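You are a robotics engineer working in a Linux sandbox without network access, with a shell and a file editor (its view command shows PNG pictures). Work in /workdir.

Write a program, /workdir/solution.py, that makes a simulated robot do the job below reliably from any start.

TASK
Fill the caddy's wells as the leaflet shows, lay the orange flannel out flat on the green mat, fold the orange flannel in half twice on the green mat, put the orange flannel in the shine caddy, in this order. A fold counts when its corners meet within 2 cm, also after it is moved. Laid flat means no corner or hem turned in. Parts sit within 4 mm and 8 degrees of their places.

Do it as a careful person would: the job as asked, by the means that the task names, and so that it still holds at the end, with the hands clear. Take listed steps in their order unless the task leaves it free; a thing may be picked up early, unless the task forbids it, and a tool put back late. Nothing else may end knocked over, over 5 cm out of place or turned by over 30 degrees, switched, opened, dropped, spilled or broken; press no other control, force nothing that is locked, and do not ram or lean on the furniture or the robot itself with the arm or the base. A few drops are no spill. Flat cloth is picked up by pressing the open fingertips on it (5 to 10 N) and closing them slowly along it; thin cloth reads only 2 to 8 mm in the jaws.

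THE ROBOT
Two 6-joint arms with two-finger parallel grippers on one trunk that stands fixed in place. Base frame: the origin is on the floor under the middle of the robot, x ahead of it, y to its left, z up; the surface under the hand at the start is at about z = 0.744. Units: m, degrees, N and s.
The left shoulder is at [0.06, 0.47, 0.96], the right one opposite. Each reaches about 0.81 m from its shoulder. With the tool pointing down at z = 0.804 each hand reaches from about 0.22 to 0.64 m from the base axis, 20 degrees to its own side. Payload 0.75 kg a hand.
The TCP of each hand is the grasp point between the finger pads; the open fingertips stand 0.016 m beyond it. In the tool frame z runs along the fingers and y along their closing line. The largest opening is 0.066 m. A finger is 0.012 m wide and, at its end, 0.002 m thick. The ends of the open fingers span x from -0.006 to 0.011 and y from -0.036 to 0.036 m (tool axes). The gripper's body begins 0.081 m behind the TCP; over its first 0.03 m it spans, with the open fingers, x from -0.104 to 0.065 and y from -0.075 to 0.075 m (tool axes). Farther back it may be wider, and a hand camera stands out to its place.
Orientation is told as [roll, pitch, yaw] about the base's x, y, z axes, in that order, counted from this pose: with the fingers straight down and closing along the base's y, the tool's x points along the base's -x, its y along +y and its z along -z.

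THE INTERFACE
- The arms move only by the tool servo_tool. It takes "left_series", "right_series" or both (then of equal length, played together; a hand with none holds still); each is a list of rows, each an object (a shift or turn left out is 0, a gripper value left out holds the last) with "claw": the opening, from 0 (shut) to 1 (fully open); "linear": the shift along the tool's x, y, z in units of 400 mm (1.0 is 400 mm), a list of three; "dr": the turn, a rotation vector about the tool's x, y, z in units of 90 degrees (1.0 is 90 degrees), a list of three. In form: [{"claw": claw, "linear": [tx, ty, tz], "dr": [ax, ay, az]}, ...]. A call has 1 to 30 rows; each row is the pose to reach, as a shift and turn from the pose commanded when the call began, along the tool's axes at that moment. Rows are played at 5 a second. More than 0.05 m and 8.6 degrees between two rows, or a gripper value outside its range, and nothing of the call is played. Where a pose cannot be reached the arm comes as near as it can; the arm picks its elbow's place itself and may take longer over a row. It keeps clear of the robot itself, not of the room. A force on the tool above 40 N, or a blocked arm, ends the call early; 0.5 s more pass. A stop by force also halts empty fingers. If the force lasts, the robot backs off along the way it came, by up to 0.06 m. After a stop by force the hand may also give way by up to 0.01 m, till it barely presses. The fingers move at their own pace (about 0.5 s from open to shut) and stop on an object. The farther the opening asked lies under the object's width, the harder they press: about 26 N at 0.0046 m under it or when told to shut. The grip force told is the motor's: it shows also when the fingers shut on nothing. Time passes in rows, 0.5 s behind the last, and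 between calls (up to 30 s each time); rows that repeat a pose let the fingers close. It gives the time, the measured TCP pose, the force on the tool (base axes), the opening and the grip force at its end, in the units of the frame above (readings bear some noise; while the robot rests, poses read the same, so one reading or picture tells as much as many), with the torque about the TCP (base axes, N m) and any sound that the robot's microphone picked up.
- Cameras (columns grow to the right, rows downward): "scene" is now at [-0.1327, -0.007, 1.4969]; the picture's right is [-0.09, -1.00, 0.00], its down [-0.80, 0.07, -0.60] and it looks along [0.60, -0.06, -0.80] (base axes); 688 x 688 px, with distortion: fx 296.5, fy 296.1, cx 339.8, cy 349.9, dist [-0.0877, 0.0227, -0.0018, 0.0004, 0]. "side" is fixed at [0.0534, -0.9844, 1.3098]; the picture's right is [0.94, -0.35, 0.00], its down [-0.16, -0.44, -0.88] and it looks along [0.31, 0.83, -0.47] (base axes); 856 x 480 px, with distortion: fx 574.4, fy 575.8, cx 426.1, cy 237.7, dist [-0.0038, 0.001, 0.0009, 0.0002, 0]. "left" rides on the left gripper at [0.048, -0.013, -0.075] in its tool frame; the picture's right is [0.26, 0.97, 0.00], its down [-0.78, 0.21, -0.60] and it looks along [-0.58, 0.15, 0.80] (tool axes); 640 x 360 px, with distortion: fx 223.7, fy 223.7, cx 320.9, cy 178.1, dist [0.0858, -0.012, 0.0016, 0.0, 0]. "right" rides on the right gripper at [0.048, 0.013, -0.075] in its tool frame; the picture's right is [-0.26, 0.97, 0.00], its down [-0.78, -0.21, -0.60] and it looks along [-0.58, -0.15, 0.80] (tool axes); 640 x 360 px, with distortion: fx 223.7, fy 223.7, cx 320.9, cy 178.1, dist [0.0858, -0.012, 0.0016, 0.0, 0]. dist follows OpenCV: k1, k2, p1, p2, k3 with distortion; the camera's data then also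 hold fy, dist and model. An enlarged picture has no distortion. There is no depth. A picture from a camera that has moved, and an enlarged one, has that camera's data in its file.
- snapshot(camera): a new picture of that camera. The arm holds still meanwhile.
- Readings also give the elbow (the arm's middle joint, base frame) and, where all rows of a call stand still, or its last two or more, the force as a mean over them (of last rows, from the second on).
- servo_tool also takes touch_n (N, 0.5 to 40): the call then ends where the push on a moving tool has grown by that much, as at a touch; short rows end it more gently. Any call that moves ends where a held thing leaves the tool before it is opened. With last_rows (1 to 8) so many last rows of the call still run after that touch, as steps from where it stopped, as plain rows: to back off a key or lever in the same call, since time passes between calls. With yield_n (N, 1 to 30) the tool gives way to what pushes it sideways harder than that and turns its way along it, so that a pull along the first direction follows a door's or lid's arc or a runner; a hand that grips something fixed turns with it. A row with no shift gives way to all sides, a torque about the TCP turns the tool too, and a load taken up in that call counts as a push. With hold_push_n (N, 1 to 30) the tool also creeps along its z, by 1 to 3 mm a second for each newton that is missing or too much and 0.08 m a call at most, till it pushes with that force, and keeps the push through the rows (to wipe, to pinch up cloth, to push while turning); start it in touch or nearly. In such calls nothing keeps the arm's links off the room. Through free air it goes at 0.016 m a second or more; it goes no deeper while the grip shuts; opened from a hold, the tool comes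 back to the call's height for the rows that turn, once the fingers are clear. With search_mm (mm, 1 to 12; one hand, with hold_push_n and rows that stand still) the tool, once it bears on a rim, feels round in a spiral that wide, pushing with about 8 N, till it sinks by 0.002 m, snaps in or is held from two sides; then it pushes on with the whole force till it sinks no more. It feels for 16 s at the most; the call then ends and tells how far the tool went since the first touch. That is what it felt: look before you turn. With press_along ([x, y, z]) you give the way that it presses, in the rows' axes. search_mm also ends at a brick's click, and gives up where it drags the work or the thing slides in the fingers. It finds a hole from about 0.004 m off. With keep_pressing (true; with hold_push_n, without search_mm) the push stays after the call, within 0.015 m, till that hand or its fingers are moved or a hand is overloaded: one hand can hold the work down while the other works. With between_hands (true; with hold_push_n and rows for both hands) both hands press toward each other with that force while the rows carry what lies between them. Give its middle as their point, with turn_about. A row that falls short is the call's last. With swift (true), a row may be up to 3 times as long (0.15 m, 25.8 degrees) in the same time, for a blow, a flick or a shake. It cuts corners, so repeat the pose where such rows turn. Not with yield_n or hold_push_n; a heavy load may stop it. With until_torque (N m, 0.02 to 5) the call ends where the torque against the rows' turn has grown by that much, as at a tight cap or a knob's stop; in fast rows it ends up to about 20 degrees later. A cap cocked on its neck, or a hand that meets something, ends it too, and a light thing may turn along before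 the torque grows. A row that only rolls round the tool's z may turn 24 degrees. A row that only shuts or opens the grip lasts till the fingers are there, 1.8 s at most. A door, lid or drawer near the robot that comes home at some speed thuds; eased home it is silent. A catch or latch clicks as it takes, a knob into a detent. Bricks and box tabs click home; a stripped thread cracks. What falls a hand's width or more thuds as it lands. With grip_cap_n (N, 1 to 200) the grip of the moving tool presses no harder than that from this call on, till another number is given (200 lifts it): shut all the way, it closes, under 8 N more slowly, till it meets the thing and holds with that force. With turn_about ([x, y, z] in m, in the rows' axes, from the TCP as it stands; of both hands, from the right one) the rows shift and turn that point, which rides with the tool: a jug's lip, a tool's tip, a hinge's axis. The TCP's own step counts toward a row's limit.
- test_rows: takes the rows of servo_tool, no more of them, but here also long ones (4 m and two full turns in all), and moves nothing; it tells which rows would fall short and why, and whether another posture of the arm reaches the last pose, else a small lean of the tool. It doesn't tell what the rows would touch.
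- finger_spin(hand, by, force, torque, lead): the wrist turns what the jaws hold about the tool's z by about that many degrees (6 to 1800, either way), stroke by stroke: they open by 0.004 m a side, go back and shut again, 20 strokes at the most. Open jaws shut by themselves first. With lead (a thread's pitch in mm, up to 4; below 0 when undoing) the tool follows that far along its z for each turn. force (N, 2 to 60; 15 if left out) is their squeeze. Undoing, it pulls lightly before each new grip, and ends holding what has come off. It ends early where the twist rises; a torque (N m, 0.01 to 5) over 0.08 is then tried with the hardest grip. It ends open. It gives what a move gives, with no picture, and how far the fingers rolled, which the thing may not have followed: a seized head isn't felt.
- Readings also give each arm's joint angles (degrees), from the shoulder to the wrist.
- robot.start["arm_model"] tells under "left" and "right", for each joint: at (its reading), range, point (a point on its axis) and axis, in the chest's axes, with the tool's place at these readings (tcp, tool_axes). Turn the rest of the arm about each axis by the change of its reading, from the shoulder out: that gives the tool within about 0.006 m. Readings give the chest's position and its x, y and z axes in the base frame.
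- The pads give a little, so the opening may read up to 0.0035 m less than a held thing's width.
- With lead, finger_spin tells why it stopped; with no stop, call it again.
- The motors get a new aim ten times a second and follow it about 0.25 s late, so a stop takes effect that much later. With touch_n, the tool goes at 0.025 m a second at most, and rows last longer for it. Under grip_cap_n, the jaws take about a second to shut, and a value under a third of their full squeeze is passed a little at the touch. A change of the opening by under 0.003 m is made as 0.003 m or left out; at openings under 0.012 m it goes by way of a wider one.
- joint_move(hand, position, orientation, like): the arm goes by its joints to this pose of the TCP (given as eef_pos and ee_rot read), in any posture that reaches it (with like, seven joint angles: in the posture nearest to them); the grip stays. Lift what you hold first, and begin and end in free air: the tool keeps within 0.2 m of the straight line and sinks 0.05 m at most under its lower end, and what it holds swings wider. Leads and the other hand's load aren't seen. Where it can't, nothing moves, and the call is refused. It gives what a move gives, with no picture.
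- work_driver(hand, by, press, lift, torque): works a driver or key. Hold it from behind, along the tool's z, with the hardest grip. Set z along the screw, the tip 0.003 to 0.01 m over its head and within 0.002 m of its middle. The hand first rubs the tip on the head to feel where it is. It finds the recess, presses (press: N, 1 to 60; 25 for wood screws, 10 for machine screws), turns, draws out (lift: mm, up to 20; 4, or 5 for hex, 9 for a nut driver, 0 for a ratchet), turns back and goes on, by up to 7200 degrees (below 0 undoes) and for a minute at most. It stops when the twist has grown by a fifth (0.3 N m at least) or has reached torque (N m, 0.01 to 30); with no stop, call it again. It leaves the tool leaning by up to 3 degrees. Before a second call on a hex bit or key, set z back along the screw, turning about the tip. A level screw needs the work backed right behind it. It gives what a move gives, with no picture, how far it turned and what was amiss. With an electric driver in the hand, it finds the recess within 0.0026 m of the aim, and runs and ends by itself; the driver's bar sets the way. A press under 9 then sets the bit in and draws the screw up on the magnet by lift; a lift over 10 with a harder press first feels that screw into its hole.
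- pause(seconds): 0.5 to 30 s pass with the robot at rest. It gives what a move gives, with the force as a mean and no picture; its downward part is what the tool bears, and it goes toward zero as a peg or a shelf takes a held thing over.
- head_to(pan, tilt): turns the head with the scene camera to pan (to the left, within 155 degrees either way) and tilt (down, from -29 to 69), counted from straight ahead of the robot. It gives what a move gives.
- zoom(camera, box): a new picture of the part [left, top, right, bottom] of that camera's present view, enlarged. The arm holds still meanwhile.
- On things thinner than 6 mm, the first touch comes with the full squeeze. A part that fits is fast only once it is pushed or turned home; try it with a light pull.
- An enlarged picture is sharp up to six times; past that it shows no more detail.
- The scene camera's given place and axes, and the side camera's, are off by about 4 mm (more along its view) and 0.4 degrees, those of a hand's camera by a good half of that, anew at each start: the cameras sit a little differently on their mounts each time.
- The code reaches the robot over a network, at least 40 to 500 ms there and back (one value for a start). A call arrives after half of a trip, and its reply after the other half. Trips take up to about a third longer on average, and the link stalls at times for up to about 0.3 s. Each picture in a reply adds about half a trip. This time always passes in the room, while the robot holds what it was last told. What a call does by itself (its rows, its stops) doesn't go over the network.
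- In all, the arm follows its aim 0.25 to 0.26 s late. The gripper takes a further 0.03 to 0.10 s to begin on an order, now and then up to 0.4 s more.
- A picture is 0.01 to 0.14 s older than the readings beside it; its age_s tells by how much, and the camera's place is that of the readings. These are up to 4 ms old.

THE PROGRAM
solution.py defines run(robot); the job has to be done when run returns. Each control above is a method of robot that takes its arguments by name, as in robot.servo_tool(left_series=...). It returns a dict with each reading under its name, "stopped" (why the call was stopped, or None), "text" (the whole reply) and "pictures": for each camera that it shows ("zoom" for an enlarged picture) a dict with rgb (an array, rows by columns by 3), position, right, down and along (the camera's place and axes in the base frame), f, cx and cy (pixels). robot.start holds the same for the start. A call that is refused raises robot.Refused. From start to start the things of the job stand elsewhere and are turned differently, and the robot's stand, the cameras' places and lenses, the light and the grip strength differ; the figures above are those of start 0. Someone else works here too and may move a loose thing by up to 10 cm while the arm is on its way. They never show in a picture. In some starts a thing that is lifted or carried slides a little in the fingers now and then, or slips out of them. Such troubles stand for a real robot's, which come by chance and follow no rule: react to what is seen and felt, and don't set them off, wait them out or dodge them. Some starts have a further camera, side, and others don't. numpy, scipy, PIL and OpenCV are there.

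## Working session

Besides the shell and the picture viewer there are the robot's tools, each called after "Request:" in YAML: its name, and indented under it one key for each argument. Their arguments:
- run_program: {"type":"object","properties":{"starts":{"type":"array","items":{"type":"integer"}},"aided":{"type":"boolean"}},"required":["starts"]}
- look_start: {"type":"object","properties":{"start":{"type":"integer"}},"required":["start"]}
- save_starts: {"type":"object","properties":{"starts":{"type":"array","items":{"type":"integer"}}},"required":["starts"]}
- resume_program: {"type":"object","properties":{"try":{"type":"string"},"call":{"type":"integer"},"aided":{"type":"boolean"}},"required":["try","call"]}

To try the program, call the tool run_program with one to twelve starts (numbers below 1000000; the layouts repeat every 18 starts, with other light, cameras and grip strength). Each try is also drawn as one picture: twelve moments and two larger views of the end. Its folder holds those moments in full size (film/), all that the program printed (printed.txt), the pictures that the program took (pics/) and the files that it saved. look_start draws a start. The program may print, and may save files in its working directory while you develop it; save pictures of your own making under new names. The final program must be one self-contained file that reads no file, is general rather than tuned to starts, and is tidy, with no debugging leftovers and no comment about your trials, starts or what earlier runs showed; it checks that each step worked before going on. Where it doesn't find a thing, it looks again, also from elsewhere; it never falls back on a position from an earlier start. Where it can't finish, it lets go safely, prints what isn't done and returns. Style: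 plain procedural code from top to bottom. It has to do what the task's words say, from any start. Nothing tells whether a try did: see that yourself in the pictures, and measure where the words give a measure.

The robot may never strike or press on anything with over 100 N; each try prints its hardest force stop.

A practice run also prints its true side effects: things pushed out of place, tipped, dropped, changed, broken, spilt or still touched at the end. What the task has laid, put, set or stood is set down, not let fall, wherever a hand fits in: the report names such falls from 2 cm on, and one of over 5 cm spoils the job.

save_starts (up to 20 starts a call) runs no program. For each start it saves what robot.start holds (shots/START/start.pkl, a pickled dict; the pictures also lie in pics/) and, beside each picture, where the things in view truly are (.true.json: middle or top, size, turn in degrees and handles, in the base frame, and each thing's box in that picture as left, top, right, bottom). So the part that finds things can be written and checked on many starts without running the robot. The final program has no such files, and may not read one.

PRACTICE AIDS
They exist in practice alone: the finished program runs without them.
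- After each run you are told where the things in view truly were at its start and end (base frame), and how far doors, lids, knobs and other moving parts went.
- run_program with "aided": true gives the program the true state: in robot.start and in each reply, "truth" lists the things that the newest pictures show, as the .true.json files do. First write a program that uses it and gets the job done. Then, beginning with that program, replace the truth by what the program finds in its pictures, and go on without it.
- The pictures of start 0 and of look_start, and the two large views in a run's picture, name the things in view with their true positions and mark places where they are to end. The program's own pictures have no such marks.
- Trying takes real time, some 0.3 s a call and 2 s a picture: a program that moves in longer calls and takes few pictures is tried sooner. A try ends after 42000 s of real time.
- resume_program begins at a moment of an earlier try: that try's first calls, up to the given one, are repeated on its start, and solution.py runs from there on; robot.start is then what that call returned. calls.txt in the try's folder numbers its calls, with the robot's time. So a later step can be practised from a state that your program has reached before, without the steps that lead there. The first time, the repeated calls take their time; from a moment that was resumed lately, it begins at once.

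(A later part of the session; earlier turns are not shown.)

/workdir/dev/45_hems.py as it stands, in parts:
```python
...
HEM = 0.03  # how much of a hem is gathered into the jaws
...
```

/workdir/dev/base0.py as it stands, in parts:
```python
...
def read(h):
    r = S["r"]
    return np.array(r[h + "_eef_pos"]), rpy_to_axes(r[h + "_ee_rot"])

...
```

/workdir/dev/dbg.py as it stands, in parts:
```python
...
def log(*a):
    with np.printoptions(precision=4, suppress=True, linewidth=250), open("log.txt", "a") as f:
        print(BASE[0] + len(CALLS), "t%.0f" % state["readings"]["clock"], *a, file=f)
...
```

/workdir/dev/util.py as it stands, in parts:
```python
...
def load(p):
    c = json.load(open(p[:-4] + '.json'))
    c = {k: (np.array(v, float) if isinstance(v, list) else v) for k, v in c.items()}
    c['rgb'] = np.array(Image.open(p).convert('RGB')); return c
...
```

```bash
cd /workdir; grep -n -A22 "look round" runs/101_start19/log.txt | tail -32 | cut -c1-260; sed -n 215,459p dev/10_core.py
```

```text
92-267 t396 CLOTH free 0.58 [[0.342, -0.006, 0.753], [0.401, -0.271, 0.747], [0.516, -0.203, 0.841], [0.491, 0.001, 0.84]] top 0.876 sides [0.1727 0.2716 0.1634 0.2055]
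93-267 t396 FREE [-0.0005  0.0972  0.0611 -0.1687] flaw 0.006
94-271 t404 CLOTH free 0.63 [[0.311, 0.028, 0.752], [0.371, -0.237, 0.747], [0.499, -0.168, 0.827], [0.471, 0.037, 0.832]] top 0.862 sides [0.1791 0.2718 0.166  0.207 ]
95-271 t404 FREE [-0.0312  0.1316  0.0319 -0.1344] flaw 0.005
96:278 t418 CLOTH look round2 A 1.044 S [276. 281. 272. 271.] G [1. 6. 1. 9.] N 5 [  5.   2.   3.   2.   2.   4. 273.] 0.98 [[0.341, 0.033, 0.752], [0.396, -0.233, 0.747], [0.661, -0.175, 0.745], [0.602, 0.085, 0.76]] top 0.76 sides [0.2662 0.2717 0.2713 0.267
97:278 t418 MARK look round2
98-278 t418 FLAT? dents 0.005 gaps 0.009 tucks 0.005
99-278 t418 FLAT? dents 0.005 gaps 0.009 tucks 0.005
100:292 t441 CLOTH look round3 A 1.053 S [275. 280. 276. 273.] G [1. 5. 2. 7.] N 4 [  4.   2.   2.   1.   2.   3. 276.] 0.99 [[0.338, 0.033, 0.752], [0.34, -0.241, 0.747], [0.614, -0.231, 0.745], [0.606, 0.036, 0.759]] top 0.759 sides [0.2681 0.2741 0.2742 0.2
101:292 t441 MARK look round3
102-292 t441 FLAT? dents 0.004 gaps 0.007 tucks 0.005
103-300 t455    push left [0.3475 0.0227 0.7475] miss [ 2.2  0.9 -0.7] lean 14 Fz 8.8 w 0.0405 0.2
104-300 t455    push right [ 0.346  -0.233   0.7475] miss [-0.9 -2.7 -0.7] lean 14 Fz 13.8 w 0.0396 0.0
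105-302 t460    shut left [0.3614 0.0211 0.7475] miss [-4.8 -1.  -0.7] lean 14 Fz 9.8 w 0.0024 28.7
106-302 t460    shut right [ 0.3653 -0.2296  0.7477] miss [-2.5  0.6 -0.5] lean 14 Fz 11.6 w 0.0021 28.9
107-304 t463    up left [0.3658 0.0203 0.7688] miss [-0.4 -1.6  0.6] lean 14 Fz -4.4 w 0.0024 29.4
108-304 t463    up right [ 0.3694 -0.2294  0.7699] miss [1.4 0.6 1.7] lean 14 Fz -6.5 w 0.0021 29.4
109-304 t463 HEM ['0.0030', '0.0027']
110-308 t472 CLOTH free 0.65 [[0.521, 0.033, 0.863], [0.519, -0.231, 0.848], [0.34, -0.21, 0.745], [0.359, 0.059, 0.741]] top 0.867 sides [0.2045 0.2644 0.2076 0.2697]
111-308 t472 FREE [ 0.0176  0.1579 -0.002  -0.1131] flaw 0.005
112-312 t480 CLOTH free 0.69 [[0.517, 0.013, 0.854], [0.519, -0.254, 0.842], [0.328, -0.237, 0.745], [0.356, 0.017, 0.745]] top 0.857 sides [0.1945 0.2673 0.2149 0.2555]
113-312 t480 FREE [ 0.0024  0.1322 -0.0146 -0.1394] flaw 0.013
114-320 t495 CLOTH look first_fold A 0.540 S [280. 136. 276. 150.] G [ 3. 11. 11.  6.] N 11 [ 11.   9.   5.  -5.   1.   2. 275.] 0.48 [[0.342, 0.037, 0.753], [0.322, -0.233, 0.746], [0.329, -0.237, 0.745], [0.346, 0.021, 0.745]] top 0.761 sides [0.0183 0.2708 
115-320 t495 MARK look first_fold
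116-320 t495 PAIRS [  8.  18. 255. 259. 271. 274.]
117-320 t495 DOUBLED [0.059 0.065 0.067]
118-328 t506    push right [ 0.3708 -0.2257  0.7467] miss [ 0.7 -0.7 -0.8] lean 3 Fz 12.2 w 0.0555 0.0
119-330 t512    shut right [ 0.3763 -0.2015  0.747 ] miss [ 4.1 -5.5 -0.5] lean 3 Fz 10.3 w 0.0078 19.4
120-332 t515    up right [ 0.3753 -0.1855  0.7719] miss [2.4 0.4 4.4] lean 3 Fz -5.1 w 0.0039 28.9
121-335 t517 THICK 0.0045 covered 0.00
122-335 t517 CLOTH lifted 0.37 [[0.341, 0.032, 0.752], [0.353, -0.185, 0.826], [0.361, -0.181, 0.811], [0.345, 0.016, 0.745]] top 0.833 sides [0.0179 0.2296 0.0175 0.2084]
123-339 t523 CLOTH laid 0.25 [[0.337, 0.036, 0.755], [0.347, -0.032, 0.783], [0.357, -0.033, 0.757], [0.345, 0.017, 0.745]] top 0.787 sides [0.0229 0.0742 0.0279 0.0528]
        if reply["stopped"]:
            take_stock(hand)
        elif short:
            state["goal"][hand] = hand_pose(hand)
            state["astray"].add(hand)
    return dict(reply, stopped=reply["stopped"] or short)


def take_stock(hand):
    """Takes the pose that the readings tell as the goal, after a call that ended at a place of its own."""
    state["goal"][hand] = hand_pose(hand)
    state["going"][hand], state["push"][hand] = np.zeros(6), 0.0
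    state["aim"][hand] = motor_aim(hand, read_joints(hand), 0.0)
    state["astray"].add(hand)


def blend(hand, start, end, share, swing):
    """A pose between two others: on the straight line, or swinging round the shoulder.

    The wrist rolls the way that its range allows, which is not always the shorter one."""
    first, last = start[0] - SHOULDER[hand], end[0] - SHOULDER[hand]
    angle = wrapped(bearing(last) - bearing(first))
    (facing, lean), (end_facing, end_lean) = attitude(start[1]), attitude(end[1])
    roll = wrapped(end_facing - bearing(last)) - wrapped(facing - bearing(first))
    swung, whole = turn(UP * angle * share * swing), turn(-UP * angle * swing)
    return (SHOULDER[hand] + swung @ (first + share * (whole @ last - first)),
            tool_axes(facing + share * (angle + roll), swung @ (lean + share * (whole @ end_lean - lean))))


def follow(paths, step=0.03, swing=False, jaws=None, widths=None, **options):
    """Takes the hands together through lists of true poses, at most step metres a row.

    With jaws, their opening changes evenly to that width on the way; widths gives an opening for each row."""
    aims = {hand: [] for hand in paths}
    for leg in range(len(next(iter(paths.values())))):
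        ends = {hand: (state["goal"][hand], path[leg]) for hand, path in paths.items()}
        count = 1
        for hand, (start, end) in ends.items():
            middle = blend(hand, start, end, 0.5, swing)
            for a, b in ((start, middle), (middle, end)):
                count = max(count, math.ceil(2 * np.linalg.norm(b[0] - a[0]) / step - 1e-6),
                            math.ceil(2 * np.linalg.norm(turn_between(a[1], b[1])) / 0.11))
        for hand, (start, end) in ends.items():
            last = readings_for(hand, *start)
            for row in range(1, count + 1):
                q = readings_for(hand, *blend(hand, start, end, row / count, swing))
                state["going"][hand] = np.clip(state["going"][hand] + (q - last) / 0.002, -1, 1)
                aims[hand].append(motor_aim(hand, q, state["going"][hand]))
                last = q
            state["goal"][hand] = end
    aims = short_rows(aims)
    rows = len(next(iter(aims.values())))
    claws = {} if jaws is None else {hand: claw_ramp(hand, jaws, rows) for hand in aims}
    if widths is not None:
        claws = {hand: np.r_[widths, [widths[-1]] * rows][:rows] / FULL_OPENING for hand in aims}
    for first in range(0, rows, 30):
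        reply = play({hand: poses[first:first + 30] for hand, poses in aims.items()},
                     {hand: ramp[first:first + 30] for hand, ramp in claws.items()}, **options)
        if reply["stopped"]:
            break
    return reply


def claw_ramp(hand, width, rows):
    return np.linspace(opening(hand), width, rows + 1)[1:] / FULL_OPENING


def short_rows(aims):
    """Splits the rows that would be too long to be played."""
    split = {hand: [] for hand in aims}
    for row in range(len(next(iter(aims.values())))):
        ends = {hand: (poses[row - 1] if row else state["aim"][hand], poses[row]) for hand, poses in aims.items()}
        count = math.ceil(max(max(np.linalg.norm(b[0] - a[0]) / 0.049, np.linalg.norm(turn_between(a[1], b[1])) / 0.147,
                                  1.0) for a, b in ends.values()))
        for hand, (start, end) in ends.items():
            split[hand] += [blend(hand, start, end, (k + 1) / count, False) for k in range(count)]
    return split


def move(hand, position, axes=None, **options):
    return follow({hand: [(position, state["goal"][hand][1] if axes is None else axes)]}, **options)


def settle(hands, tolerance=0.001, tries=4):
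    """Nudges the joints until the hands rest at their goals, within a tolerance or one for each axis."""
    for _ in range(tries):
        aims = {}
        for hand in hands:
            if np.linalg.norm((hand_pose(hand)[0] - state["goal"][hand][0]) / tolerance) > 1:
                wanted = readings_for(hand, *state["goal"][hand])
                miss = wanted - read_joints(hand)
                miss[np.abs(miss) < 0.0006] = 0.0
                reverse = miss * state["going"][hand] < 0
                state["trim"][hand] = np.clip(state["trim"][hand] + np.where(reverse, 0.5, 1.0) * miss, -0.04, 0.04)
                state["going"][hand] = np.where(miss != 0, np.sign(miss) * np.where(reverse, 0.7, 1.0),
                                                state["going"][hand])
                aims[hand] = [motor_aim(hand, wanted, state["going"][hand])]
        if not aims:
            break
        play(short_rows(aims))


def set_jaws(widths, rows=1, **options):
    """Opens or closes the jaws of some hands to the given widths, over so many rows."""
    claws = {hand: claw_ramp(hand, width, rows) for hand, width in widths.items()}
    return play({hand: [state["aim"][hand]] * rows for hand in widths}, claws, **options)


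def reset_aim(hand):
    """Commands the present goal outright, so that the commanded pose is known again. Only in free air."""
    state["trim"][hand] = np.zeros(6)
    position, axes = motor_aim(hand, readings_for(hand, *state["goal"][hand]), state["going"][hand])
    angles = Rotation.from_matrix(axes @ FINGERS_DOWN).as_euler("xyz", degrees=True)
    try:
        command("joint_move", hand=hand, position=position.tolist(), orientation=angles.tolist(),
                like=state["readings"][hand + "_joint angles"])
        state["aim"][hand] = (position, axes)
        state["astray"].discard(hand)
    except state["robot"].Refused:
        take_stock(hand)


def park(hands):
    """Lifts the hands and swings them aside, out of the scene camera's view of the bench."""
    paths = {}
    for hand in hands:
        position, axes = state["goal"][hand]
        state["trim"][hand] = np.zeros(6)
        out = outward(hand, position)
        span = min((position - SHOULDER[hand]) @ out, 0.4)
        facing = math.radians(35) * SIDE[hand]
        rest = at_height(SHOULDER[hand] + 0.27 * heading(facing), 1.06)
        if np.linalg.norm(position - rest) > 0.08:
            paths[hand] = [(at_height(SHOULDER[hand] + span * out, 1.0), tool_axes(bearing(out))),
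                           (rest, tool_axes(facing))]
    if paths:
        follow(paths, step=0.04, swing=True)
    for hand in sorted(state["astray"] & set(hands)):
        reset_aim(hand)


# ---------------------------------------------------------------- cameras

def camera_axes(view):
    return np.array([view["right"], view["down"], view["along"]]).T


def placed(view, position, axes):
    return dict(view, position=position, right=axes[:, 0], down=axes[:, 1], along=axes[:, 2])


def project(view, points):
    local = (np.asarray(points, float) - view["position"]) @ camera_axes(view)
    depth = np.maximum(local[..., 2], 1e-3)
    x, y = np.clip(local[..., 0] / depth, -2, 2), np.clip(local[..., 1] / depth, -2, 2)
    k1, k2, p1, p2, k3 = view.get("dist", np.zeros(5))
    r2 = x * x + y * y
    scale = 1 + r2 * (k1 + r2 * (k2 + r2 * k3))
    u = x * scale + 2 * p1 * x * y + p2 * (r2 + 2 * x * x)
    v = y * scale + p1 * (r2 + 2 * y * y) + 2 * p2 * x * y
    return np.stack([view["f"] * u + view["cx"], view.get("fy", view["f"]) * v + view["cy"]], -1)


def sight_lines(view, pixels):
    matrix = np.array([[view["f"], 0, view["cx"]], [0, view.get("fy", view["f"]), view["cy"]], [0, 0, 1]])
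    flat = cv2.undistortPoints(np.array(pixels, float).reshape(-1, 1, 2), matrix,
                               np.array(view.get("dist", np.zeros(5)), float))[:, 0]
    return np.c_[flat, np.ones(len(flat))] @ camera_axes(view).T


def on_level(view, pixels, z):
    """Where the lines of sight through pixels meet a level plane."""
    lines = sight_lines(view, pixels)
    return view["position"] + lines * ((z - view["position"][2]) / lines[:, 2])[:, None]


def sample(image, pixels):
    """Values of a picture at pixels; zero outside it."""
    shape = pixels.shape[:-1]
    flat = pixels.reshape(-1, 2).astype(np.float32)
    grid = np.resize(flat, (-(-max(len(flat), 1) // 1024), 1024, 2))
    values = cv2.remap(image, grid, None, cv2.INTER_LINEAR)
    return values.reshape((-1,) + image.shape[2:])[:len(flat)].reshape(shape + image.shape[2:])


def level_grid(low, high, cell, z):
    xs, ys = np.meshgrid(np.arange(low[0], high[0], cell), np.arange(low[1], high[1], cell), indexing="ij")
    return np.stack([xs, ys, np.full_like(xs, z)], -1)


def corrected_scene(view, errors):
    return placed(view, view["position"] + errors[:3], turn(errors[3:6]) @ camera_axes(view))


def scene_view():
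    view = command("snapshot", camera="scene")["pictures"]["scene"]
    state["lens"] = view
    return corrected_scene(view, state["scene errors"])


def scene_zoom(points):
    """An enlarged picture from the scene camera that holds these points."""
    pixels = project(corrected_scene(state["lens"], state["scene errors"]), points)
    size = np.array(state["lens"]["rgb"].shape[1::-1], float)
    half = min(max(np.ptp(pixels, axis=0).max() / 2, size[0] / 12), size.min() / 2)
    middle = np.clip((pixels.min(0) + pixels.max(0)) / 2, half, size - half)
    view = command("zoom", camera="scene", box=np.r_[middle - half, middle + half].tolist())["pictures"]["zoom"]
    return corrected_scene(view, state["scene errors"])


def corrected_hand(view, errors):
    position, axes = true_pose(view["hand"], view["joints"], errors)
    mount, mount_axes = state["mount"][view["hand"]]
    mount, mount_axes = mount + errors[24:27], turn(errors[27:30]) @ mount_axes
    return dict(placed(view, position + axes @ mount, axes @ mount_axes), mount=(mount, mount_axes),
                tool=(position, axes))


def in_tool_frame(view):
    return placed(view, *view["mount"])


def hand_view(hand, box=None):
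    """A picture from a hand's camera, or an enlarged part of it."""
    if box is None:
        view = command("snapshot", camera=hand)["pictures"][hand]
    else:
        view = command("zoom", camera=hand, box=[float(v) for v in box])["pictures"]["zoom"]
    mount, mount_axes = state["mount"][hand]
    axes = Rotation.from_matrix(camera_axes(view) @ mount_axes.T).as_matrix()
    view = dict(view, hand=hand, opening=opening(hand), joints=joints_of(hand, view["position"] - axes @ mount, axes))
    return corrected_hand(view, state["errors"][hand])


def begin(robot):
    state.update(robot=robot, readings=robot.start, lens=robot.start["pictures"]["scene"], goal={}, going={}, aim={},
                 mount={}, errors={hand: np.zeros(30) for hand in HANDS}, trim={hand: np.zeros(6) for hand in HANDS})
    state["scene errors"], state["push"], state["astray"] = np.zeros(6), {hand: 0.0 for hand in HANDS}, set()
    for hand in HANDS:
        view, (position, axes) = robot.start["pictures"][hand], read_pose(hand)
        state["mount"][hand] = (axes.T @ (view["position"] - position),
                                Rotation.from_matrix(axes.T @ camera_axes(view)).as_matrix())
        take_stock(hand)
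        reset_aim(hand)
```

```bash
cd /workdir; cat > dev/t78.py <<'E'
# flat state before fold 1: corner heights, sides; drag of the free hem in the last lay-out
import sys,re,ast,numpy as np
for run in sys.argv[1:]:
    L=open(run+'/log.txt').read().splitlines()
    ev=[]
    for l in L:
        m=re.match(r'(\d+) t\d+ CLOTH (look round\d+|free|look first_fold)\b.*?(\[\[.*?\]\])',l)
        if m: ev.append((m.group(2),np.array(ast.literal_eval(m.group(3)))*1000))
    k=[i for i,e in enumerate(ev) if 'first_fold' in e[0]]
    if not k: continue
    r=max(i for i in range(k[0]) if 'round' in ev[i][0]); c=ev[r][1]
    o=np.argsort(c[:,0]); N=o[:2][np.argsort(-c[o[:2],1])]; F=o[2:][np.argsort(-c[o[2:],1])]
    f=max([i for i in range(r) if ev[i][0]=='free'],default=None)
    d=lambda a,b: np.linalg.norm(c[a,:2]-c[b,:2])
    s='%-16s z near %2.0f %2.0f far %2.0f %2.0f | near %3.0f far %3.0f left %3.0f right %3.0f diag %3.0f %3.0f'%(run[5:],*(c[N,2]-744),*(c[F,2]-744),d(*N),d(*F),d(N[0],F[0]),d(N[1],F[1]),d(N[0],F[1]),d(N[1],F[0]))
    if f is not None: s+=' | drag %s'%np.round((ev[f+1][1]-ev[f][1])[N,0])
    fr=ev[k[0]-1][1]; e=ev[k[0]][1]
    s+=' | A len %3.0f z %2.0f %2.0f moved %s B len %3.0f z %2.0f %2.0f n%d'%(np.linalg.norm(e[F[0],:2]-e[F[1],:2]),*(e[F,2]-744),np.round((e-fr)[F,:2].ravel()).astype(int),np.linalg.norm(e[N[0],:2]-e[N[1],:2]),*(e[N,2]-744),k[0]-r-1)
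    print(s)
E
python3 dev/t78.py runs/100_* runs/101_* | cut -c1-200
```

```text
100_start11      z near 11  8 far 14 15 | near 272 far 266 left 262 right 263 diag 380 372 | drag [0. 0.] | A len 277 z  1  1 moved [  6  -1 -17  -3] B len 247 z 17 17 n2
100_start12      z near  2  1 far  6 11 | near 275 far 267 left 257 right 257 diag 382 365 | drag [13.  6.] | A len 268 z 13  1 moved [-2 -2 -9  0] B len 270 z  6  8 n1
100_start19      z near  1 12 far  1 14 | near 268 far 272 left 269 right 260 diag 373 383 | drag [1. 4.] | A len 270 z 12  1 moved [-2 -3 -6 -1] B len 266 z  8 17 n1
100_start26      z near  3  1 far 15  3 | near 278 far 268 left 259 right 275 diag 380 384 | drag [4. 5.] | A len 271 z  1  1 moved [-5  1  1  0] B len 265 z 19  3 n2
100_start3       z near  1  3 far 18 15 | near 275 far 268 left 254 right 258 diag 381 365 | drag [8. 1.] | A len 275 z  2  1 moved [ 1 -1 -9 -1] B len 274 z  6  5 n1
100_start35      z near  1  1 far  9 13 | near 272 far 266 left 267 right 265 diag 368 388 | drag [9. 2.] | A len 270 z  3  4 moved [-8  2 -6  2] B len 272 z  7  7 n1
100_start5       z near  5 11 far 20 14 | near 273 far 266 left 261 right 262 diag 383 368 | drag [11. 13.] | A len 274 z  1  1 moved [  5  -1 -17  -3] B len 253 z  8 27 n2
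100_start7       z near 16  6 far 17 15 | near 262 far 273 left 257 right 260 diag 361 383 | drag [29.  5.] | A len 271 z  2  1 moved [-2 -1 -5  1] B len 258 z 20  5 n1
100_start9       z near  2  1 far  7 14 | near 274 far 268 left 271 right 265 diag 375 387 | drag [0. 1.] | A len 272 z 11  1 moved [-7  1 -3  0] B len 273 z  6  7 n1
101_start11      z near  2  1 far  1 12 | near 276 far 272 left 271 right 268 diag 381 389 | drag [0. 0.] | A len 276 z  5  4 moved [-8  1 -9  0] B len 276 z  4  5 n1
101_start12      z near  2  2 far 13 16 | near 270 far 267 left 265 right 265 diag 382 373 | drag [1. 4.] | A len 271 z  3  1 moved [ 0  0 -2  0] B len 262 z 14  5 n1
101_start14      z near  1  1 far  1 14 | near 272 far 268 left 267 right 262 diag 375 381 | drag [2. 0.] | A len 270 z 11  1 moved [-21   1 -11   1] B len 271 z  9  6 n1
101_start19      z near  8  3 far 15  1 | near 274 far 267 left 268 right 274 diag 382 384 | drag [30. 25.] | A len 259 z  1  1 moved [-10   4   1   0] B len 271 z  9  2 n2
101_start22      z near 10  1 far  1 14 | near 268 far 271 left 265 right 258 diag 366 385 | drag [3. 0.] | A len 272 z 11  1 moved [ 0  0 -6  0] B len 257 z 21 11 n1
101_start26      z near  8  3 far 20 13 | near 272 far 254 left 247 right 271 diag 385 352 | drag [11.  8.] | A len 258 z  1  2 moved [-7 -4 -8 -3] B len 267 z 17  7 n1
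101_start3       z near  1  3 far 20 13 | near 276 far 259 left 258 right 265 diag 381 367 | drag [1. 2.] | A len 270 z  1  1 moved [-1  2 -6  1] B len 274 z  4  5 n1
101_start31      z near  2  1 far 10 16 | near 267 far 273 left 275 right 261 diag 380 380 | drag [3. 1.] | A len 276 z  1  1 moved [ 0  0 -2 -1] B len 258 z 16  6 n1
101_start35      z near  7  8 far 15 15 | near 274 far 270 left 260 right 261 diag 380 373 | drag [8. 3.] | A len 274 z 15 14 moved [-5  4 -5  0] B len 256 z  9 10 n0
101_start5       z near  7  2 far 21 13 | near 275 far 261 left 250 right 266 diag 384 359 | drag [17. 13.] | A len 274 z  1  1 moved [  3   1 -14  -3] B len 272 z  8  6 n2
101_start7       z near  3  9 far  1 14 | near 264 far 274 left 268 right 267 diag 378 381 | drag [2. 0.] | A len 274 z 12  3 moved [-12   1  -5   1] B len 271 z  8 17 n1
101_start9       z near  3  1 far 15 14 | near 273 far 266 left 262 right 271 diag 377 381 | drag [0. 2.] | A len 270 z  1  1 moved [-5  0  0  0] B len 262 z 16  5 n1
```

```bash
cd /workdir; cat > dev/t79.py <<'E'
# fold 2 in absolute terms: corners relative to L1 before the fold
import sys,re,ast,numpy as np
for run in sys.argv[1:]:
    ev=[];notes=[]
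    for l in open(run+'/log.txt'):
        m=re.match(r'(\d+) t\d+ CLOTH (look first_fold|look second_fold|lifted|laid|opened|look crimped .|look round\d+)\b.*?(\[\[.*?\]\])',l)
        if m: ev.append((m.group(2).replace('look ',''),np.array(ast.literal_eval(m.group(3)))*1000))
        m=re.search(r'(STRIPE \d+|THICK [\d.]+ cov|TOP \[.*?\])',l)
        if m: notes.append(m.group(1).replace('STRIPE ','s').replace('THICK 0.00','t').replace(' cov',''))
    k=[i for i,e in enumerate(ev) if e[0]=='first_fold']
    if not k: continue
    c=ev[max(i for i,e in enumerate(ev[:k[0]]) if 'round' in e[0])][1]
    o=np.argsort(c[:,0]); N=o[:2][np.argsort(-c[o[:2],1])]; F=o[2:][np.argsort(-c[o[2:],1])]
    order=[F[0],N[0],N[1],F[1]]; base=np.r_[ev[k[-1]][1][F[0],:2],744]
    print('==',run[5:],' '.join(notes))
    for tag,c in ev[k[-1]:]:
        if tag in('first_fold','opened','second_fold','crimped b'):
            d=c[order]-base
            if tag=='first_fold': d[2:,1]+=270
            print('  %-11s'%tag,' '.join('(%3.0f %3.0f %2.0f)'%tuple(p) for p in d))
E
python3 dev/t79.py runs/101_start{3,5,7,9,11,12,19,22,26,31} | cut -c1-200
```

```text
== 101_start3 t67 s75 s67 TOP [65. 64.] TOP [65. 66.]
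  first_fold  (  0   0  1) (  3   3  4) ( -3  -1  5) ( -8   0  1)
  opened      (  0   0  1) ( -7   3  1) (  1  -2 22) ( -2  -9 25)
  second_fold (  0   0  1) ( -8   3  1) ( -1  -1 21) ( -3  -8 24)
  crimped b   (  1   7  1) ( -7   9  1) ( -4   7 13) ( -5   3 14)
== 101_start5 t41 s73 s66 TOP [72. 61.] TOP [71. 62.]
  first_fold  (  0   0  1) (  6   1  8) ( 19  -1  6) (  1  -4  1)
  opened      (  2   8  1) (  7  11  7) ( 11   5 17) (  5  -3 21)
  second_fold (  2   8  1) (  7  11  7) ( 10   5 17) (  5  -3 21)
  crimped b   ( 10   7  1) ( 14  10  5) ( 14   6 10) (  7  -3 14)
== 101_start7 t35 s82 s66 TOP [69. 64.] TOP [70. 66.]
  first_fold  (  0   0 12) (  5  -3  8) (  0  -4 17) ( -6  -4  3)
  opened      ( -4   0  7) (  4  -3  5) ( -3  10 18) ( -3 -12 32)
  second_fold ( -4   0  6) (  4  -3  5) ( -4  10 20) (-11 -10 30)
  crimped b   ( -1   0  2) ( -4  -4  3) ( -6   9  3) (-13  -6 14)
== 101_start9 t38 s64 s65 TOP [64. 79.] TOP [65. 79.]
  first_fold  (  0   0  1) (  5  -7 16) (  4   1  5) (  5   0  1)
  opened      ( -2  -4  1) (  5 -10 10) ( 11   3 40) ( 23  -6 31)
  second_fold ( -2  -4  1) (  4 -10 10) (  0   9 25) ( 18   3 21)
  crimped b   ( -1 -13  1) (  7 -22  9) (  0  -1 12) ( 29  -5 10)
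== 101_start11 t29 s71 s66 TOP [67. 68.] TOP [68. 69.]
  first_fold  (  0   0  5) ( 10  -3  4) ( 12  -9  5) ( -6  -6  4)
  opened      (  3   3  1) (  7   2  3) ( 24  17 24) ( 28 -13 29)
  second_fold (  4   6  1) (  4   6  3) ( 15  32  6) ( 15  16 25)
  crimped b   (  7   5  1) (  6   4  2) ( 16  30  3) (  5  19 11)
== 101_start12 t55 s75 s66 TOP [70. 68.] TOP [70. 68.]
  first_fold  (  0   0  3) ( -4  -6 14) ( -9   2  5) (-11  -1  1)
  opened      (  0   2  2) ( -5  -4 12) ( 14  -9 36) ( 14 -14 34)
  second_fold ( -1   2  2) ( -5  -2 12) (  9  -4 31) ( 11  -7 29)
  crimped b   ( 11   4  1) (  6   3  7) ( 14   3 15) ( 20  -2 17)
== 101_start19 t45 s73 s65 TOP [69. 74.] TOP [68. 73.]
  first_fold  (  0   0  1) ( -4  16  9) (-24  16  2) (-17  12  1)
  opened      ( -2  -2  1) ( -9  17 11) ( -6  15 23) (  9  -1 31)
  second_fold ( -2  -2  1) ( -9  17 11) ( -7  15 23) (  4   9 22)
  crimped b   (  3   4  1) ( -9  23 11) ( -2  22 19) (  8  18 12)
== 101_start22 t44 s76 s68 TOP [68. 68.] TOP [68. 69.]
  first_fold  (  0   0 11) (  0 -13 21) (  0   0 11) ( -4  -2  1)
  opened      ( -4   3  4) (  1  -8 16) (-11  -3 18) ( -4 -17 28)
  second_fold ( -5   3  4) (  1  -8 16) (-11  -3 17) ( -6 -17 27)
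  crimped b   (  5  15  4) (  4  12 10) ( -5  10  7) ( -1  -3 18)
== 101_start26 t75 s79 s64 TOP [65. 71.] TOP [63. 72.]
  first_fold  (  0   0  1) (-10  18 17) (-15  21  7) (-20  13  2)
  opened      (-16  -3  1) (-25  11 18) (-18  17 17) (-17  15 23)
  second_fold (-16  -3  1) (-25  12 18) (-18  17 17) (-18  16 22)
  crimped b   (-11  -3  1) (-24  13  9) (-17  18  8) (-16  17 14)
== 101_start31 t90 t34 s73 s67 TOP [64. 70.] TOP [66. 70.]
  first_fold  (  0   0  1) (-10 -12 16) (  2   0  6) (  1  -6  1)
  second_fold ( -1  -2  1) (-11 -13 15) ( 20 -260  5) (  1 -276  1)
  opened      (  3   2  1) ( -8  -6  9) ( 15 -12 33) ( 22 -50 34)
  second_fold (  3   7  1) ( -8   0  8) ( 14  -3 29) ( 10  -7 34)
  crimped b   ( 13   3  1) (  1   5  1) ( 13   3 18) ( 14  -3 19)
```

```bash
cd /workdir; cat > dev/t80.py <<'E'
# fold-1 pinch: place of the shut tips from the true corner, mesh index, outcome
import sys,re,ast,pickle,numpy as np
rows=[]
for run in sys.argv[1:]:
    try: L=open(run+'/log.txt').read().splitlines()
    except: continue
    k=[i for i,l in enumerate(L) if 'CLOTH look first_fold' in l]
    if not k: continue
    k=k[0]; r=[i for i in range(k) if 'CLOTH look round' in L[i]]
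    if not r: continue
    r=r[-1]
    C,V,S=pickle.load(open(run+'/log.pkl','rb'))
    off=np.r_[S['mat'][:2]-S['truth']['green mat']['top'][:2],0]
    get=lambda l: (np.array(ast.literal_eval(re.search(r'(\[\[.*?\]\])',l).group(1)))+off)*1000
    c,e=get(L[r]),get(L[k])
    o=np.argsort(c[:,0]); N=o[:2][np.argsort(-c[o[:2],1])]; F=o[2:][np.argsort(-c[o[2:],1])]
    th=[re.findall(r"0\.\d+",l) for l in L[r:k] if ' HEM ' in l]
    for j,h in enumerate(('left','right')):
        p=[np.array([float(v) for v in re.search(r'\[(.*?)\]',l).group(1).split()])*1000 for l in L[r:k] if 'shut '+h in l]
        if not p or not th: continue
        s=(1,-1)[j]; d=p[-1]-c[N[j]]; m=e[N[j]]-e[F[j]]
        rows.append((N[j]%2,-s*d[1],'%-12s %s idx %d  in %3.0f side %3.0f z0 %2.0f th %s tries %d -> dx %3.0f inward %3.0f z %2.0f'%(run[5:],h[0],N[j],d[0],-s*d[1],c[N[j],2]-744,th[-1][j][4:],len(p),m[0],-s*m[1],e[N[j],2]-744)))
for r in sorted(rows): print(r[2])
E
python3 dev/t80.py runs/093_* runs/100_* runs/101_* | cut -c1-200
```

```text
101_start7   r idx 2  in  31 side   9 z0  9 th 22 tries 1 -> dx   6 inward   0 z 17
101_start5   l idx 0  in  26 side  11 z0  7 th 20 tries 1 -> dx   6 inward  -1 z  8
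101_start31  l idx 0  in  29 side  12 z0  2 th 25 tries 1 -> dx -10 inward  12 z 16
101_start14  r idx 2  in  21 side  13 z0  1 th 29 tries 1 -> dx  16 inward  -2 z  6
101_start12  l idx 0  in  31 side  13 z0  2 th 28 tries 1 -> dx  -4 inward   6 z 14
101_start19  l idx 0  in  27 side  14 z0  8 th 30 tries 1 -> dx  -4 inward -16 z  9
101_start9   r idx 2  in  27 side  14 z0  1 th 28 tries 1 -> dx  -1 inward   1 z  5
101_start26  l idx 0  in  27 side  14 z0  8 th 24 tries 1 -> dx -10 inward -18 z 17
101_start3   l idx 0  in  23 side  15 z0  1 th 28 tries 1 -> dx   3 inward  -3 z  4
101_start22  r idx 2  in  26 side  15 z0  1 th 25 tries 1 -> dx   4 inward   2 z 11
100_start7   r idx 2  in  34 side  15 z0  6 th 30 tries 1 -> dx  -9 inward   2 z  5
093_start20  r idx 2  in  26 side  15 z0  9 th 30 tries 1 -> dx  10 inward   0 z 11
100_start19  r idx 2  in  34 side  16 z0 12 th 30 tries 1 -> dx  -7 inward   4 z 17
100_start35  r idx 2  in  31 side  17 z0  1 th 29 tries 1 -> dx  14 inward  -6 z  7
093_start28  l idx 0  in  26 side  17 z0  1 th 31 tries 1 -> dx   9 inward  -1 z  6
100_start5   l idx 0  in  25 side  18 z0  5 th 24 tries 1 -> dx   2 inward   1 z  8
101_start11  r idx 2  in  25 side  18 z0  1 th 28 tries 1 -> dx  18 inward  -3 z  5
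093_start5   l idx 0  in  26 side  18 z0  8 th 24 tries 1 -> dx   7 inward   3 z 16
093_start9   r idx 2  in  28 side  19 z0  1 th 29 tries 1 -> dx  11 inward   0 z  7
093_start1   l idx 0  in  26 side  19 z0  8 th 22 tries 1 -> dx  13 inward   4 z 13
093_start24  r idx 2  in  26 side  19 z0  1 th 27 tries 1 -> dx  -3 inward   2 z  4
100_start26  r idx 2  in  28 side  20 z0  1 th 29 tries 1 -> dx  -2 inward  -3 z  3
100_start9   r idx 2  in  30 side  20 z0  1 th 28 tries 1 -> dx   9 inward  -2 z  7
093_start3   l idx 0  in  24 side  20 z0  1 th 28 tries 1 -> dx  12 inward  -2 z  5
100_start11  l idx 0  in  28 side  21 z0 11 th 20 tries 1 -> dx   1 inward   5 z 17
093_start14  l idx 0  in  22 side  21 z0  1 th 29 tries 1 -> dx   4 inward  -0 z  6
100_start12  l idx 0  in  23 side  22 z0  2 th 29 tries 1 -> dx   4 inward  -7 z  6
100_start3   l idx 0  in  25 side  22 z0  1 th 28 tries 1 -> dx   2 inward  -1 z  6
093_start11  r idx 2  in  26 side  23 z0  1 th 29 tries 1 -> dx  15 inward -11 z  6
093_start16  r idx 2  in  26 side  24 z0  2 th 30 tries 1 -> dx  -2 inward   5 z  6
101_start22  l idx 3  in  24 side   5 z0 10 th 29 tries 1 -> dx   0 inward  13 z 21
101_start19  r idx 1  in  29 side  10 z0  3 th 27 tries 1 -> dx  -7 inward   4 z  2
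101_start26  r idx 1  in  27 side  11 z0  3 th 30 tries 1 -> dx   5 inward   8 z  7
101_start12  r idx 3  in  29 side  11 z0  2 th 27 tries 1 -> dx   2 inward   3 z  5
101_start14  l idx 3  in  22 side  11 z0  1 th 29 tries 1 -> dx  11 inward   1 z  9
101_start7   l idx 3  in  22 side  12 z0  3 th 29 tries 1 -> dx   5 inward   3 z  8
101_start11  l idx 3  in  26 side  12 z0  2 th 28 tries 1 -> dx  10 inward   3 z  4
101_start5   r idx 1  in  27 side  13 z0  2 th 30 tries 1 -> dx  18 inward   3 z  6
101_start31  r idx 3  in  25 side  14 z0  1 th 29 tries 1 -> dx   1 inward   6 z  6
101_start3   r idx 1  in  29 side  14 z0  3 th 28 tries 1 -> dx   5 inward  -1 z  5
101_start9   l idx 1  in  25 side  15 z0  3 th 30 tries 1 -> dx   5 inward   7 z 16
100_start7   l idx 3  in  20 side  15 z0 16 th 26 tries 1 -> dx  -9 inward  11 z 20
093_start20  l idx 3  in  22 side  16 z0  1 th 28 tries 1 -> dx  10 inward   6 z  3
093_start28  r idx 3  in  31 side  17 z0  8 th 23 tries 1 -> dx   7 inward   5 z 18
100_start5   r idx 1  in  26 side  17 z0 11 th 30 tries 1 -> dx  17 inward  20 z 27
100_start3   r idx 1  in  29 side  17 z0  3 th 28 tries 1 -> dx  13 inward   2 z  5
100_start19  l idx 3  in  31 side  18 z0  1 th 30 tries 1 -> dx   4 inward  -0 z  8
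093_start1   r idx 1  in  29 side  18 z0  5 th 28 tries 1 -> dx  18 inward   5 z  5
093_start16  l idx 1  in  30 side  18 z0  4 th 27 tries 1 -> dx   5 inward   3 z 17
100_start12  r idx 3  in  26 side  19 z0  1 th 27 tries 1 -> dx  12 inward   5 z  8
093_start9   l idx 3  in  27 side  19 z0  1 th 29 tries 1 -> dx  13 inward   4 z  5
093_start14  r idx 3  in  20 side  19 z0  1 th 29 tries 1 -> dx  10 inward   1 z  8
093_start3   r idx 1  in  27 side  19 z0  3 th 30 tries 1 -> dx  12 inward   6 z  9
100_start26  l idx 1  in  27 side  20 z0  3 th 29 tries 1 -> dx   5 inward   9 z 19
093_start5   r idx 1  in  26 side  20 z0  5 th 28 tries 1 -> dx  14 inward   6 z  8
093_start11  l idx 3  in  23 side  20 z0  2 th 28 tries 1 -> dx   7 inward   1 z  4
100_start11  r idx 1  in  25 side  20 z0  8 th 35 tries 1 -> dx  18 inward  25 z 17
100_start35  l idx 3  in  27 side  21 z0  1 th 28 tries 1 -> dx  16 inward   4 z  7
100_start9   l idx 3  in  24 side  21 z0  2 th 29 tries 1 -> dx   8 inward   1 z  6
093_start24  l idx 1  in  24 side  22 z0  4 th 37 tries 1 -> dx  14 inward   3 z  4
```

```bash
cd /workdir; cat dev/25_hands.py; cat dev/resume.py; grep -n MARK runs/101_start9/log.txt | tr '\n' ' '; sed -n 175,214p dev/10_core.py
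```

```text
# ---------------------------------------------------------------- placing the fingertips

# Points that enclose the gripper's body, the housing on its front and the camera on its back, in tool axes.
HAND_HULL = np.array([[x, y, z] for x in (-0.035, 0.035) for y in (-0.075, 0.075) for z in (-0.075, -0.15)]
                     + [[x, y, z] for x, z in ((-0.104, -0.081), (-0.13, -0.11), (-0.11, -0.15), (0.068, -0.06))
                        for y in (-0.028, 0.028)])


def tips_at(point, axes):
    return point - axes @ FINGERTIP, axes


def tips_of(hand):
    position, axes = hand_pose(hand)
    return position + axes @ FINGERTIP


def shifted(pose, shift):
    return pose[0] + shift, pose[1]


def level(vector):
    return unit(at_height(vector, 0.0))


def other(hand):
    return HANDS[hand == "left"]


def nearer_first(point):
    return sorted(HANDS, key=lambda hand: np.linalg.norm(point - SHOULDER[hand]))


def surface_at(points):
    """The points on the bench, the mat or the caddy under or over these."""
    points = np.array(points, float)
    in_caddy = to_frame(state["caddy"], points)[..., :2]
    on_mat = np.all(np.abs(to_frame(state["mat"], points)[..., :2]) < MAT_HALF + 0.01, -1)
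    points[..., 2] = np.where(np.all(np.abs(in_caddy) < CADDY_HALF, -1),
                              np.where(in_caddy[..., 0] < DECK_BACK, DECK_Z, TRAY_Z), np.where(on_mat, MAT_Z, BENCH_Z))
    return points


def is_free(hand, position, axes, width=0.05):
    """Whether a pose is within reach, with a little to spare, and clear of bench, robot's stand and leaflet."""
    if not within_reach(hand, position + 0.012 * outward(hand, position) - 0.01 * UP, axes):
        return False
    fingers = [[x * (0.008 + 0.3 * rise), y * (width / 2 + 0.004 + 0.55 * rise), TIP - rise]
               for rise in np.arange(0.036, 0.08, 0.006) for x in (1, -1) for y in (1, -1)]
    shape = np.r_[HAND_HULL, fingers]
    aim = motor_aim(hand, readings_for(hand, position, axes), 0.0)
    hull = position + shape @ axes.T
    both = np.r_[hull, aim[0] + shape @ aim[1].T]
    beyond = to_frame(state["mat"], hull)[:, 0] - MAT_HALF - 0.5 * (hull[:, 2] - BENCH_Z)
    return bool(hull[:, 2].min() > MAT_Z + 0.006 and not np.any((both[:, 0] < PLATFORM_X) & (both[:, 2] < PLATFORM_Z + 0.005))
                and not np.any((beyond > 0) & (hull[:, 2] < 1.03) & (hull[:, 1] < state["mat"][1] + 0.13)))


def leaning(hand, point, facing, toward, leans, tilt=np.zeros(3)):
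    """The first free pose with the fingertips at a point, among those that lean toward a direction by these degrees."""
    for lean in leans:
        pose = tips_at(point, tool_axes(facing, np.radians(lean * toward + tilt)))
        if is_free(hand, *pose):
            return pose
    return None


def carrying(hand, point, facing, tilt=np.zeros(3), least=0):
    """A free pose with the fingertips at a point, or as near it as there is one, leaning no more than it must."""
    home = at_height(SHOULDER[hand] + 0.35 * heading(-0.7 * SIDE[hand]), max(point[2], 0.9))
    for share in np.linspace(0, 1, 41):
        place = point + share * (home - point)
        pose = (leaning(hand, place, facing, outward(hand, place), range(least, 75, 2), tilt)
                or leaning(hand, place, facing, -heading(0), range(3, 31, 3), tilt))
        if pose is not None:
            return pose
    raise Trouble("a place is out of reach")


def apart(poses):
    """Whether the two hands are clear of each other in these poses."""
    hulls = [poses[hand][0] + HAND_HULL @ poses[hand][1].T for hand in HANDS]
    ways = np.array([heading(angle) + slope * UP for angle in np.arange(0, 6.3, 0.1) for slope in (-0.4, -0.2, 0, 0.2, 0.4)]).T
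    return bool(np.any((hulls[0] @ ways).min(0) > (hulls[1] @ ways).max(0)))


def go(poses, shift=np.zeros(3), **options):
    return follow({hand: [shifted(pose, shift)] for hand, pose in poses.items()}, **options)


def goals(hands):
    return {hand: state["goal"][hand] for hand in hands}


def approach(poses, height=0.07):
    """Brings hands from where they are to a height over their poses, keeping well above the bench."""
    paths = {}
    for hand, pose in poses.items():
        above = shifted(pose, height * UP)
        on_way = blend(hand, state["goal"][hand], above, 0.6, True)
        paths[hand] = [(at_height(on_way[0], max(on_way[0][2], 0.93)), on_way[1]), above]
    follow(paths, step=0.045, swing=True)


def push_down(hands, push):
    """The options of a call in which the hands press straight down."""
    down = np.zeros(3)
    for hand in hands:
        high, low = (pose_of(hand, readings_for(hand, *shifted(state["goal"][hand], z * UP))) for z in (0.0, -0.01))
        down += unit(low[0] - high[0]) @ state["aim"][hand][1]
    return {"hold_push_n": push, "press_along": unit(down).tolist()}


def pitched(facing, pitch):
    return tool_axes(facing, pitch * heading(facing))


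def facing_of(hand):
    return attitude(state["goal"][hand][1])[0]


def held_point(hand):
    position, axes = state["goal"][hand]
    return position + axes @ FINGERTIP
# resume.py run mark [run mark ...] -> dev/_state.py
import sys, pickle, base64, zlib
ms = []
for run, mark in zip(sys.argv[1::2], sys.argv[2::2]):
    m = pickle.load(open(run + '/marks.pkl', 'rb'))[mark]; ms.append(m)
    print(run, 'call', m[0], 'clock', m[1]['readings']['clock'])
open('/workdir/dev/_state.py', 'w').write('\nSAVED = %r\n' % base64.b64encode(zlib.compress(pickle.dumps(ms))))
3:5 t8 MARK wells0 19:60 t86 MARK wells1 36:123 t182 MARK wells2 52:174 t256 MARK wells3 69:229 t335 MARK wells4 70:229 t335 MARK filled 73:231 t335 MARK look round0 82:249 t368 MARK look round1 91:267 t399 MARK look round2 107:294 t451 MARK look round3 119:318 t496 MARK look first_fold 134:346 t537 MARK look second_fold 138:361 t561 MARK look crimped a 142:377 t588 MARK look crimped b 150:398 t633 MARK look stow 152:400 t633 MARK look stow. 154:411 t652 MARK look patted 
def read_joints(hand):
    return joints_of(hand, *read_pose(hand))


def hand_pose(hand):
    """Where the tool truly is."""
    return true_pose(hand, read_joints(hand), state["errors"][hand])


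def opening(hand):
    return state["readings"][hand + "_grip_width"]


def give(hand, q):
    """How far each joint gives way for each newton that pushes the fingertips up."""
    heights = [(position + axes @ FINGERTIP)[2] for position, axes in (pose_of(hand, q + step) for step in 1e-5 * np.eye(7, 6))]
    return (np.array(heights[:6]) - heights[6]) / 1e-5 / JOINT_STIFFNESS


def motor_aim(hand, q, going):
    """The pose to command so that the soft joints, going this way, come to rest at readings q."""
    aim = q - JOINT_SOFTNESS * gravity_load(hand, q) + JOINT_FRICTION * going + state["trim"][hand]
    return pose_of(hand, aim - state["push"][hand] * give(hand, q) if state["push"][hand] else aim)


def play(aims, claws=None, **options):
    """Plays lists of commanded poses, for one hand or both, in one call."""
    series = {}
    for hand, poses in aims.items():
        origin, frame = state["aim"][hand]
        rows = [{"linear": (frame.T @ (position - origin) / 0.4).tolist(),
                 "dr": (frame.T @ turn_between(frame, axes) / (math.pi / 2)).tolist()} for position, axes in poses]
        for row, claw in zip(rows, (claws or {}).get(hand, [])):
            row["claw"] = float(np.clip(claw, 0.0, 1.0))
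        series[hand + "_series"] = rows
    reply = command("servo_tool", **series, **options)
    short = re.search(r"hand out of reach.*?row (\d+)", reply["text"])
    for hand, poses in aims.items():
        state["aim"][hand] = poses[int(short[1]) - 1 if short else -1]
```

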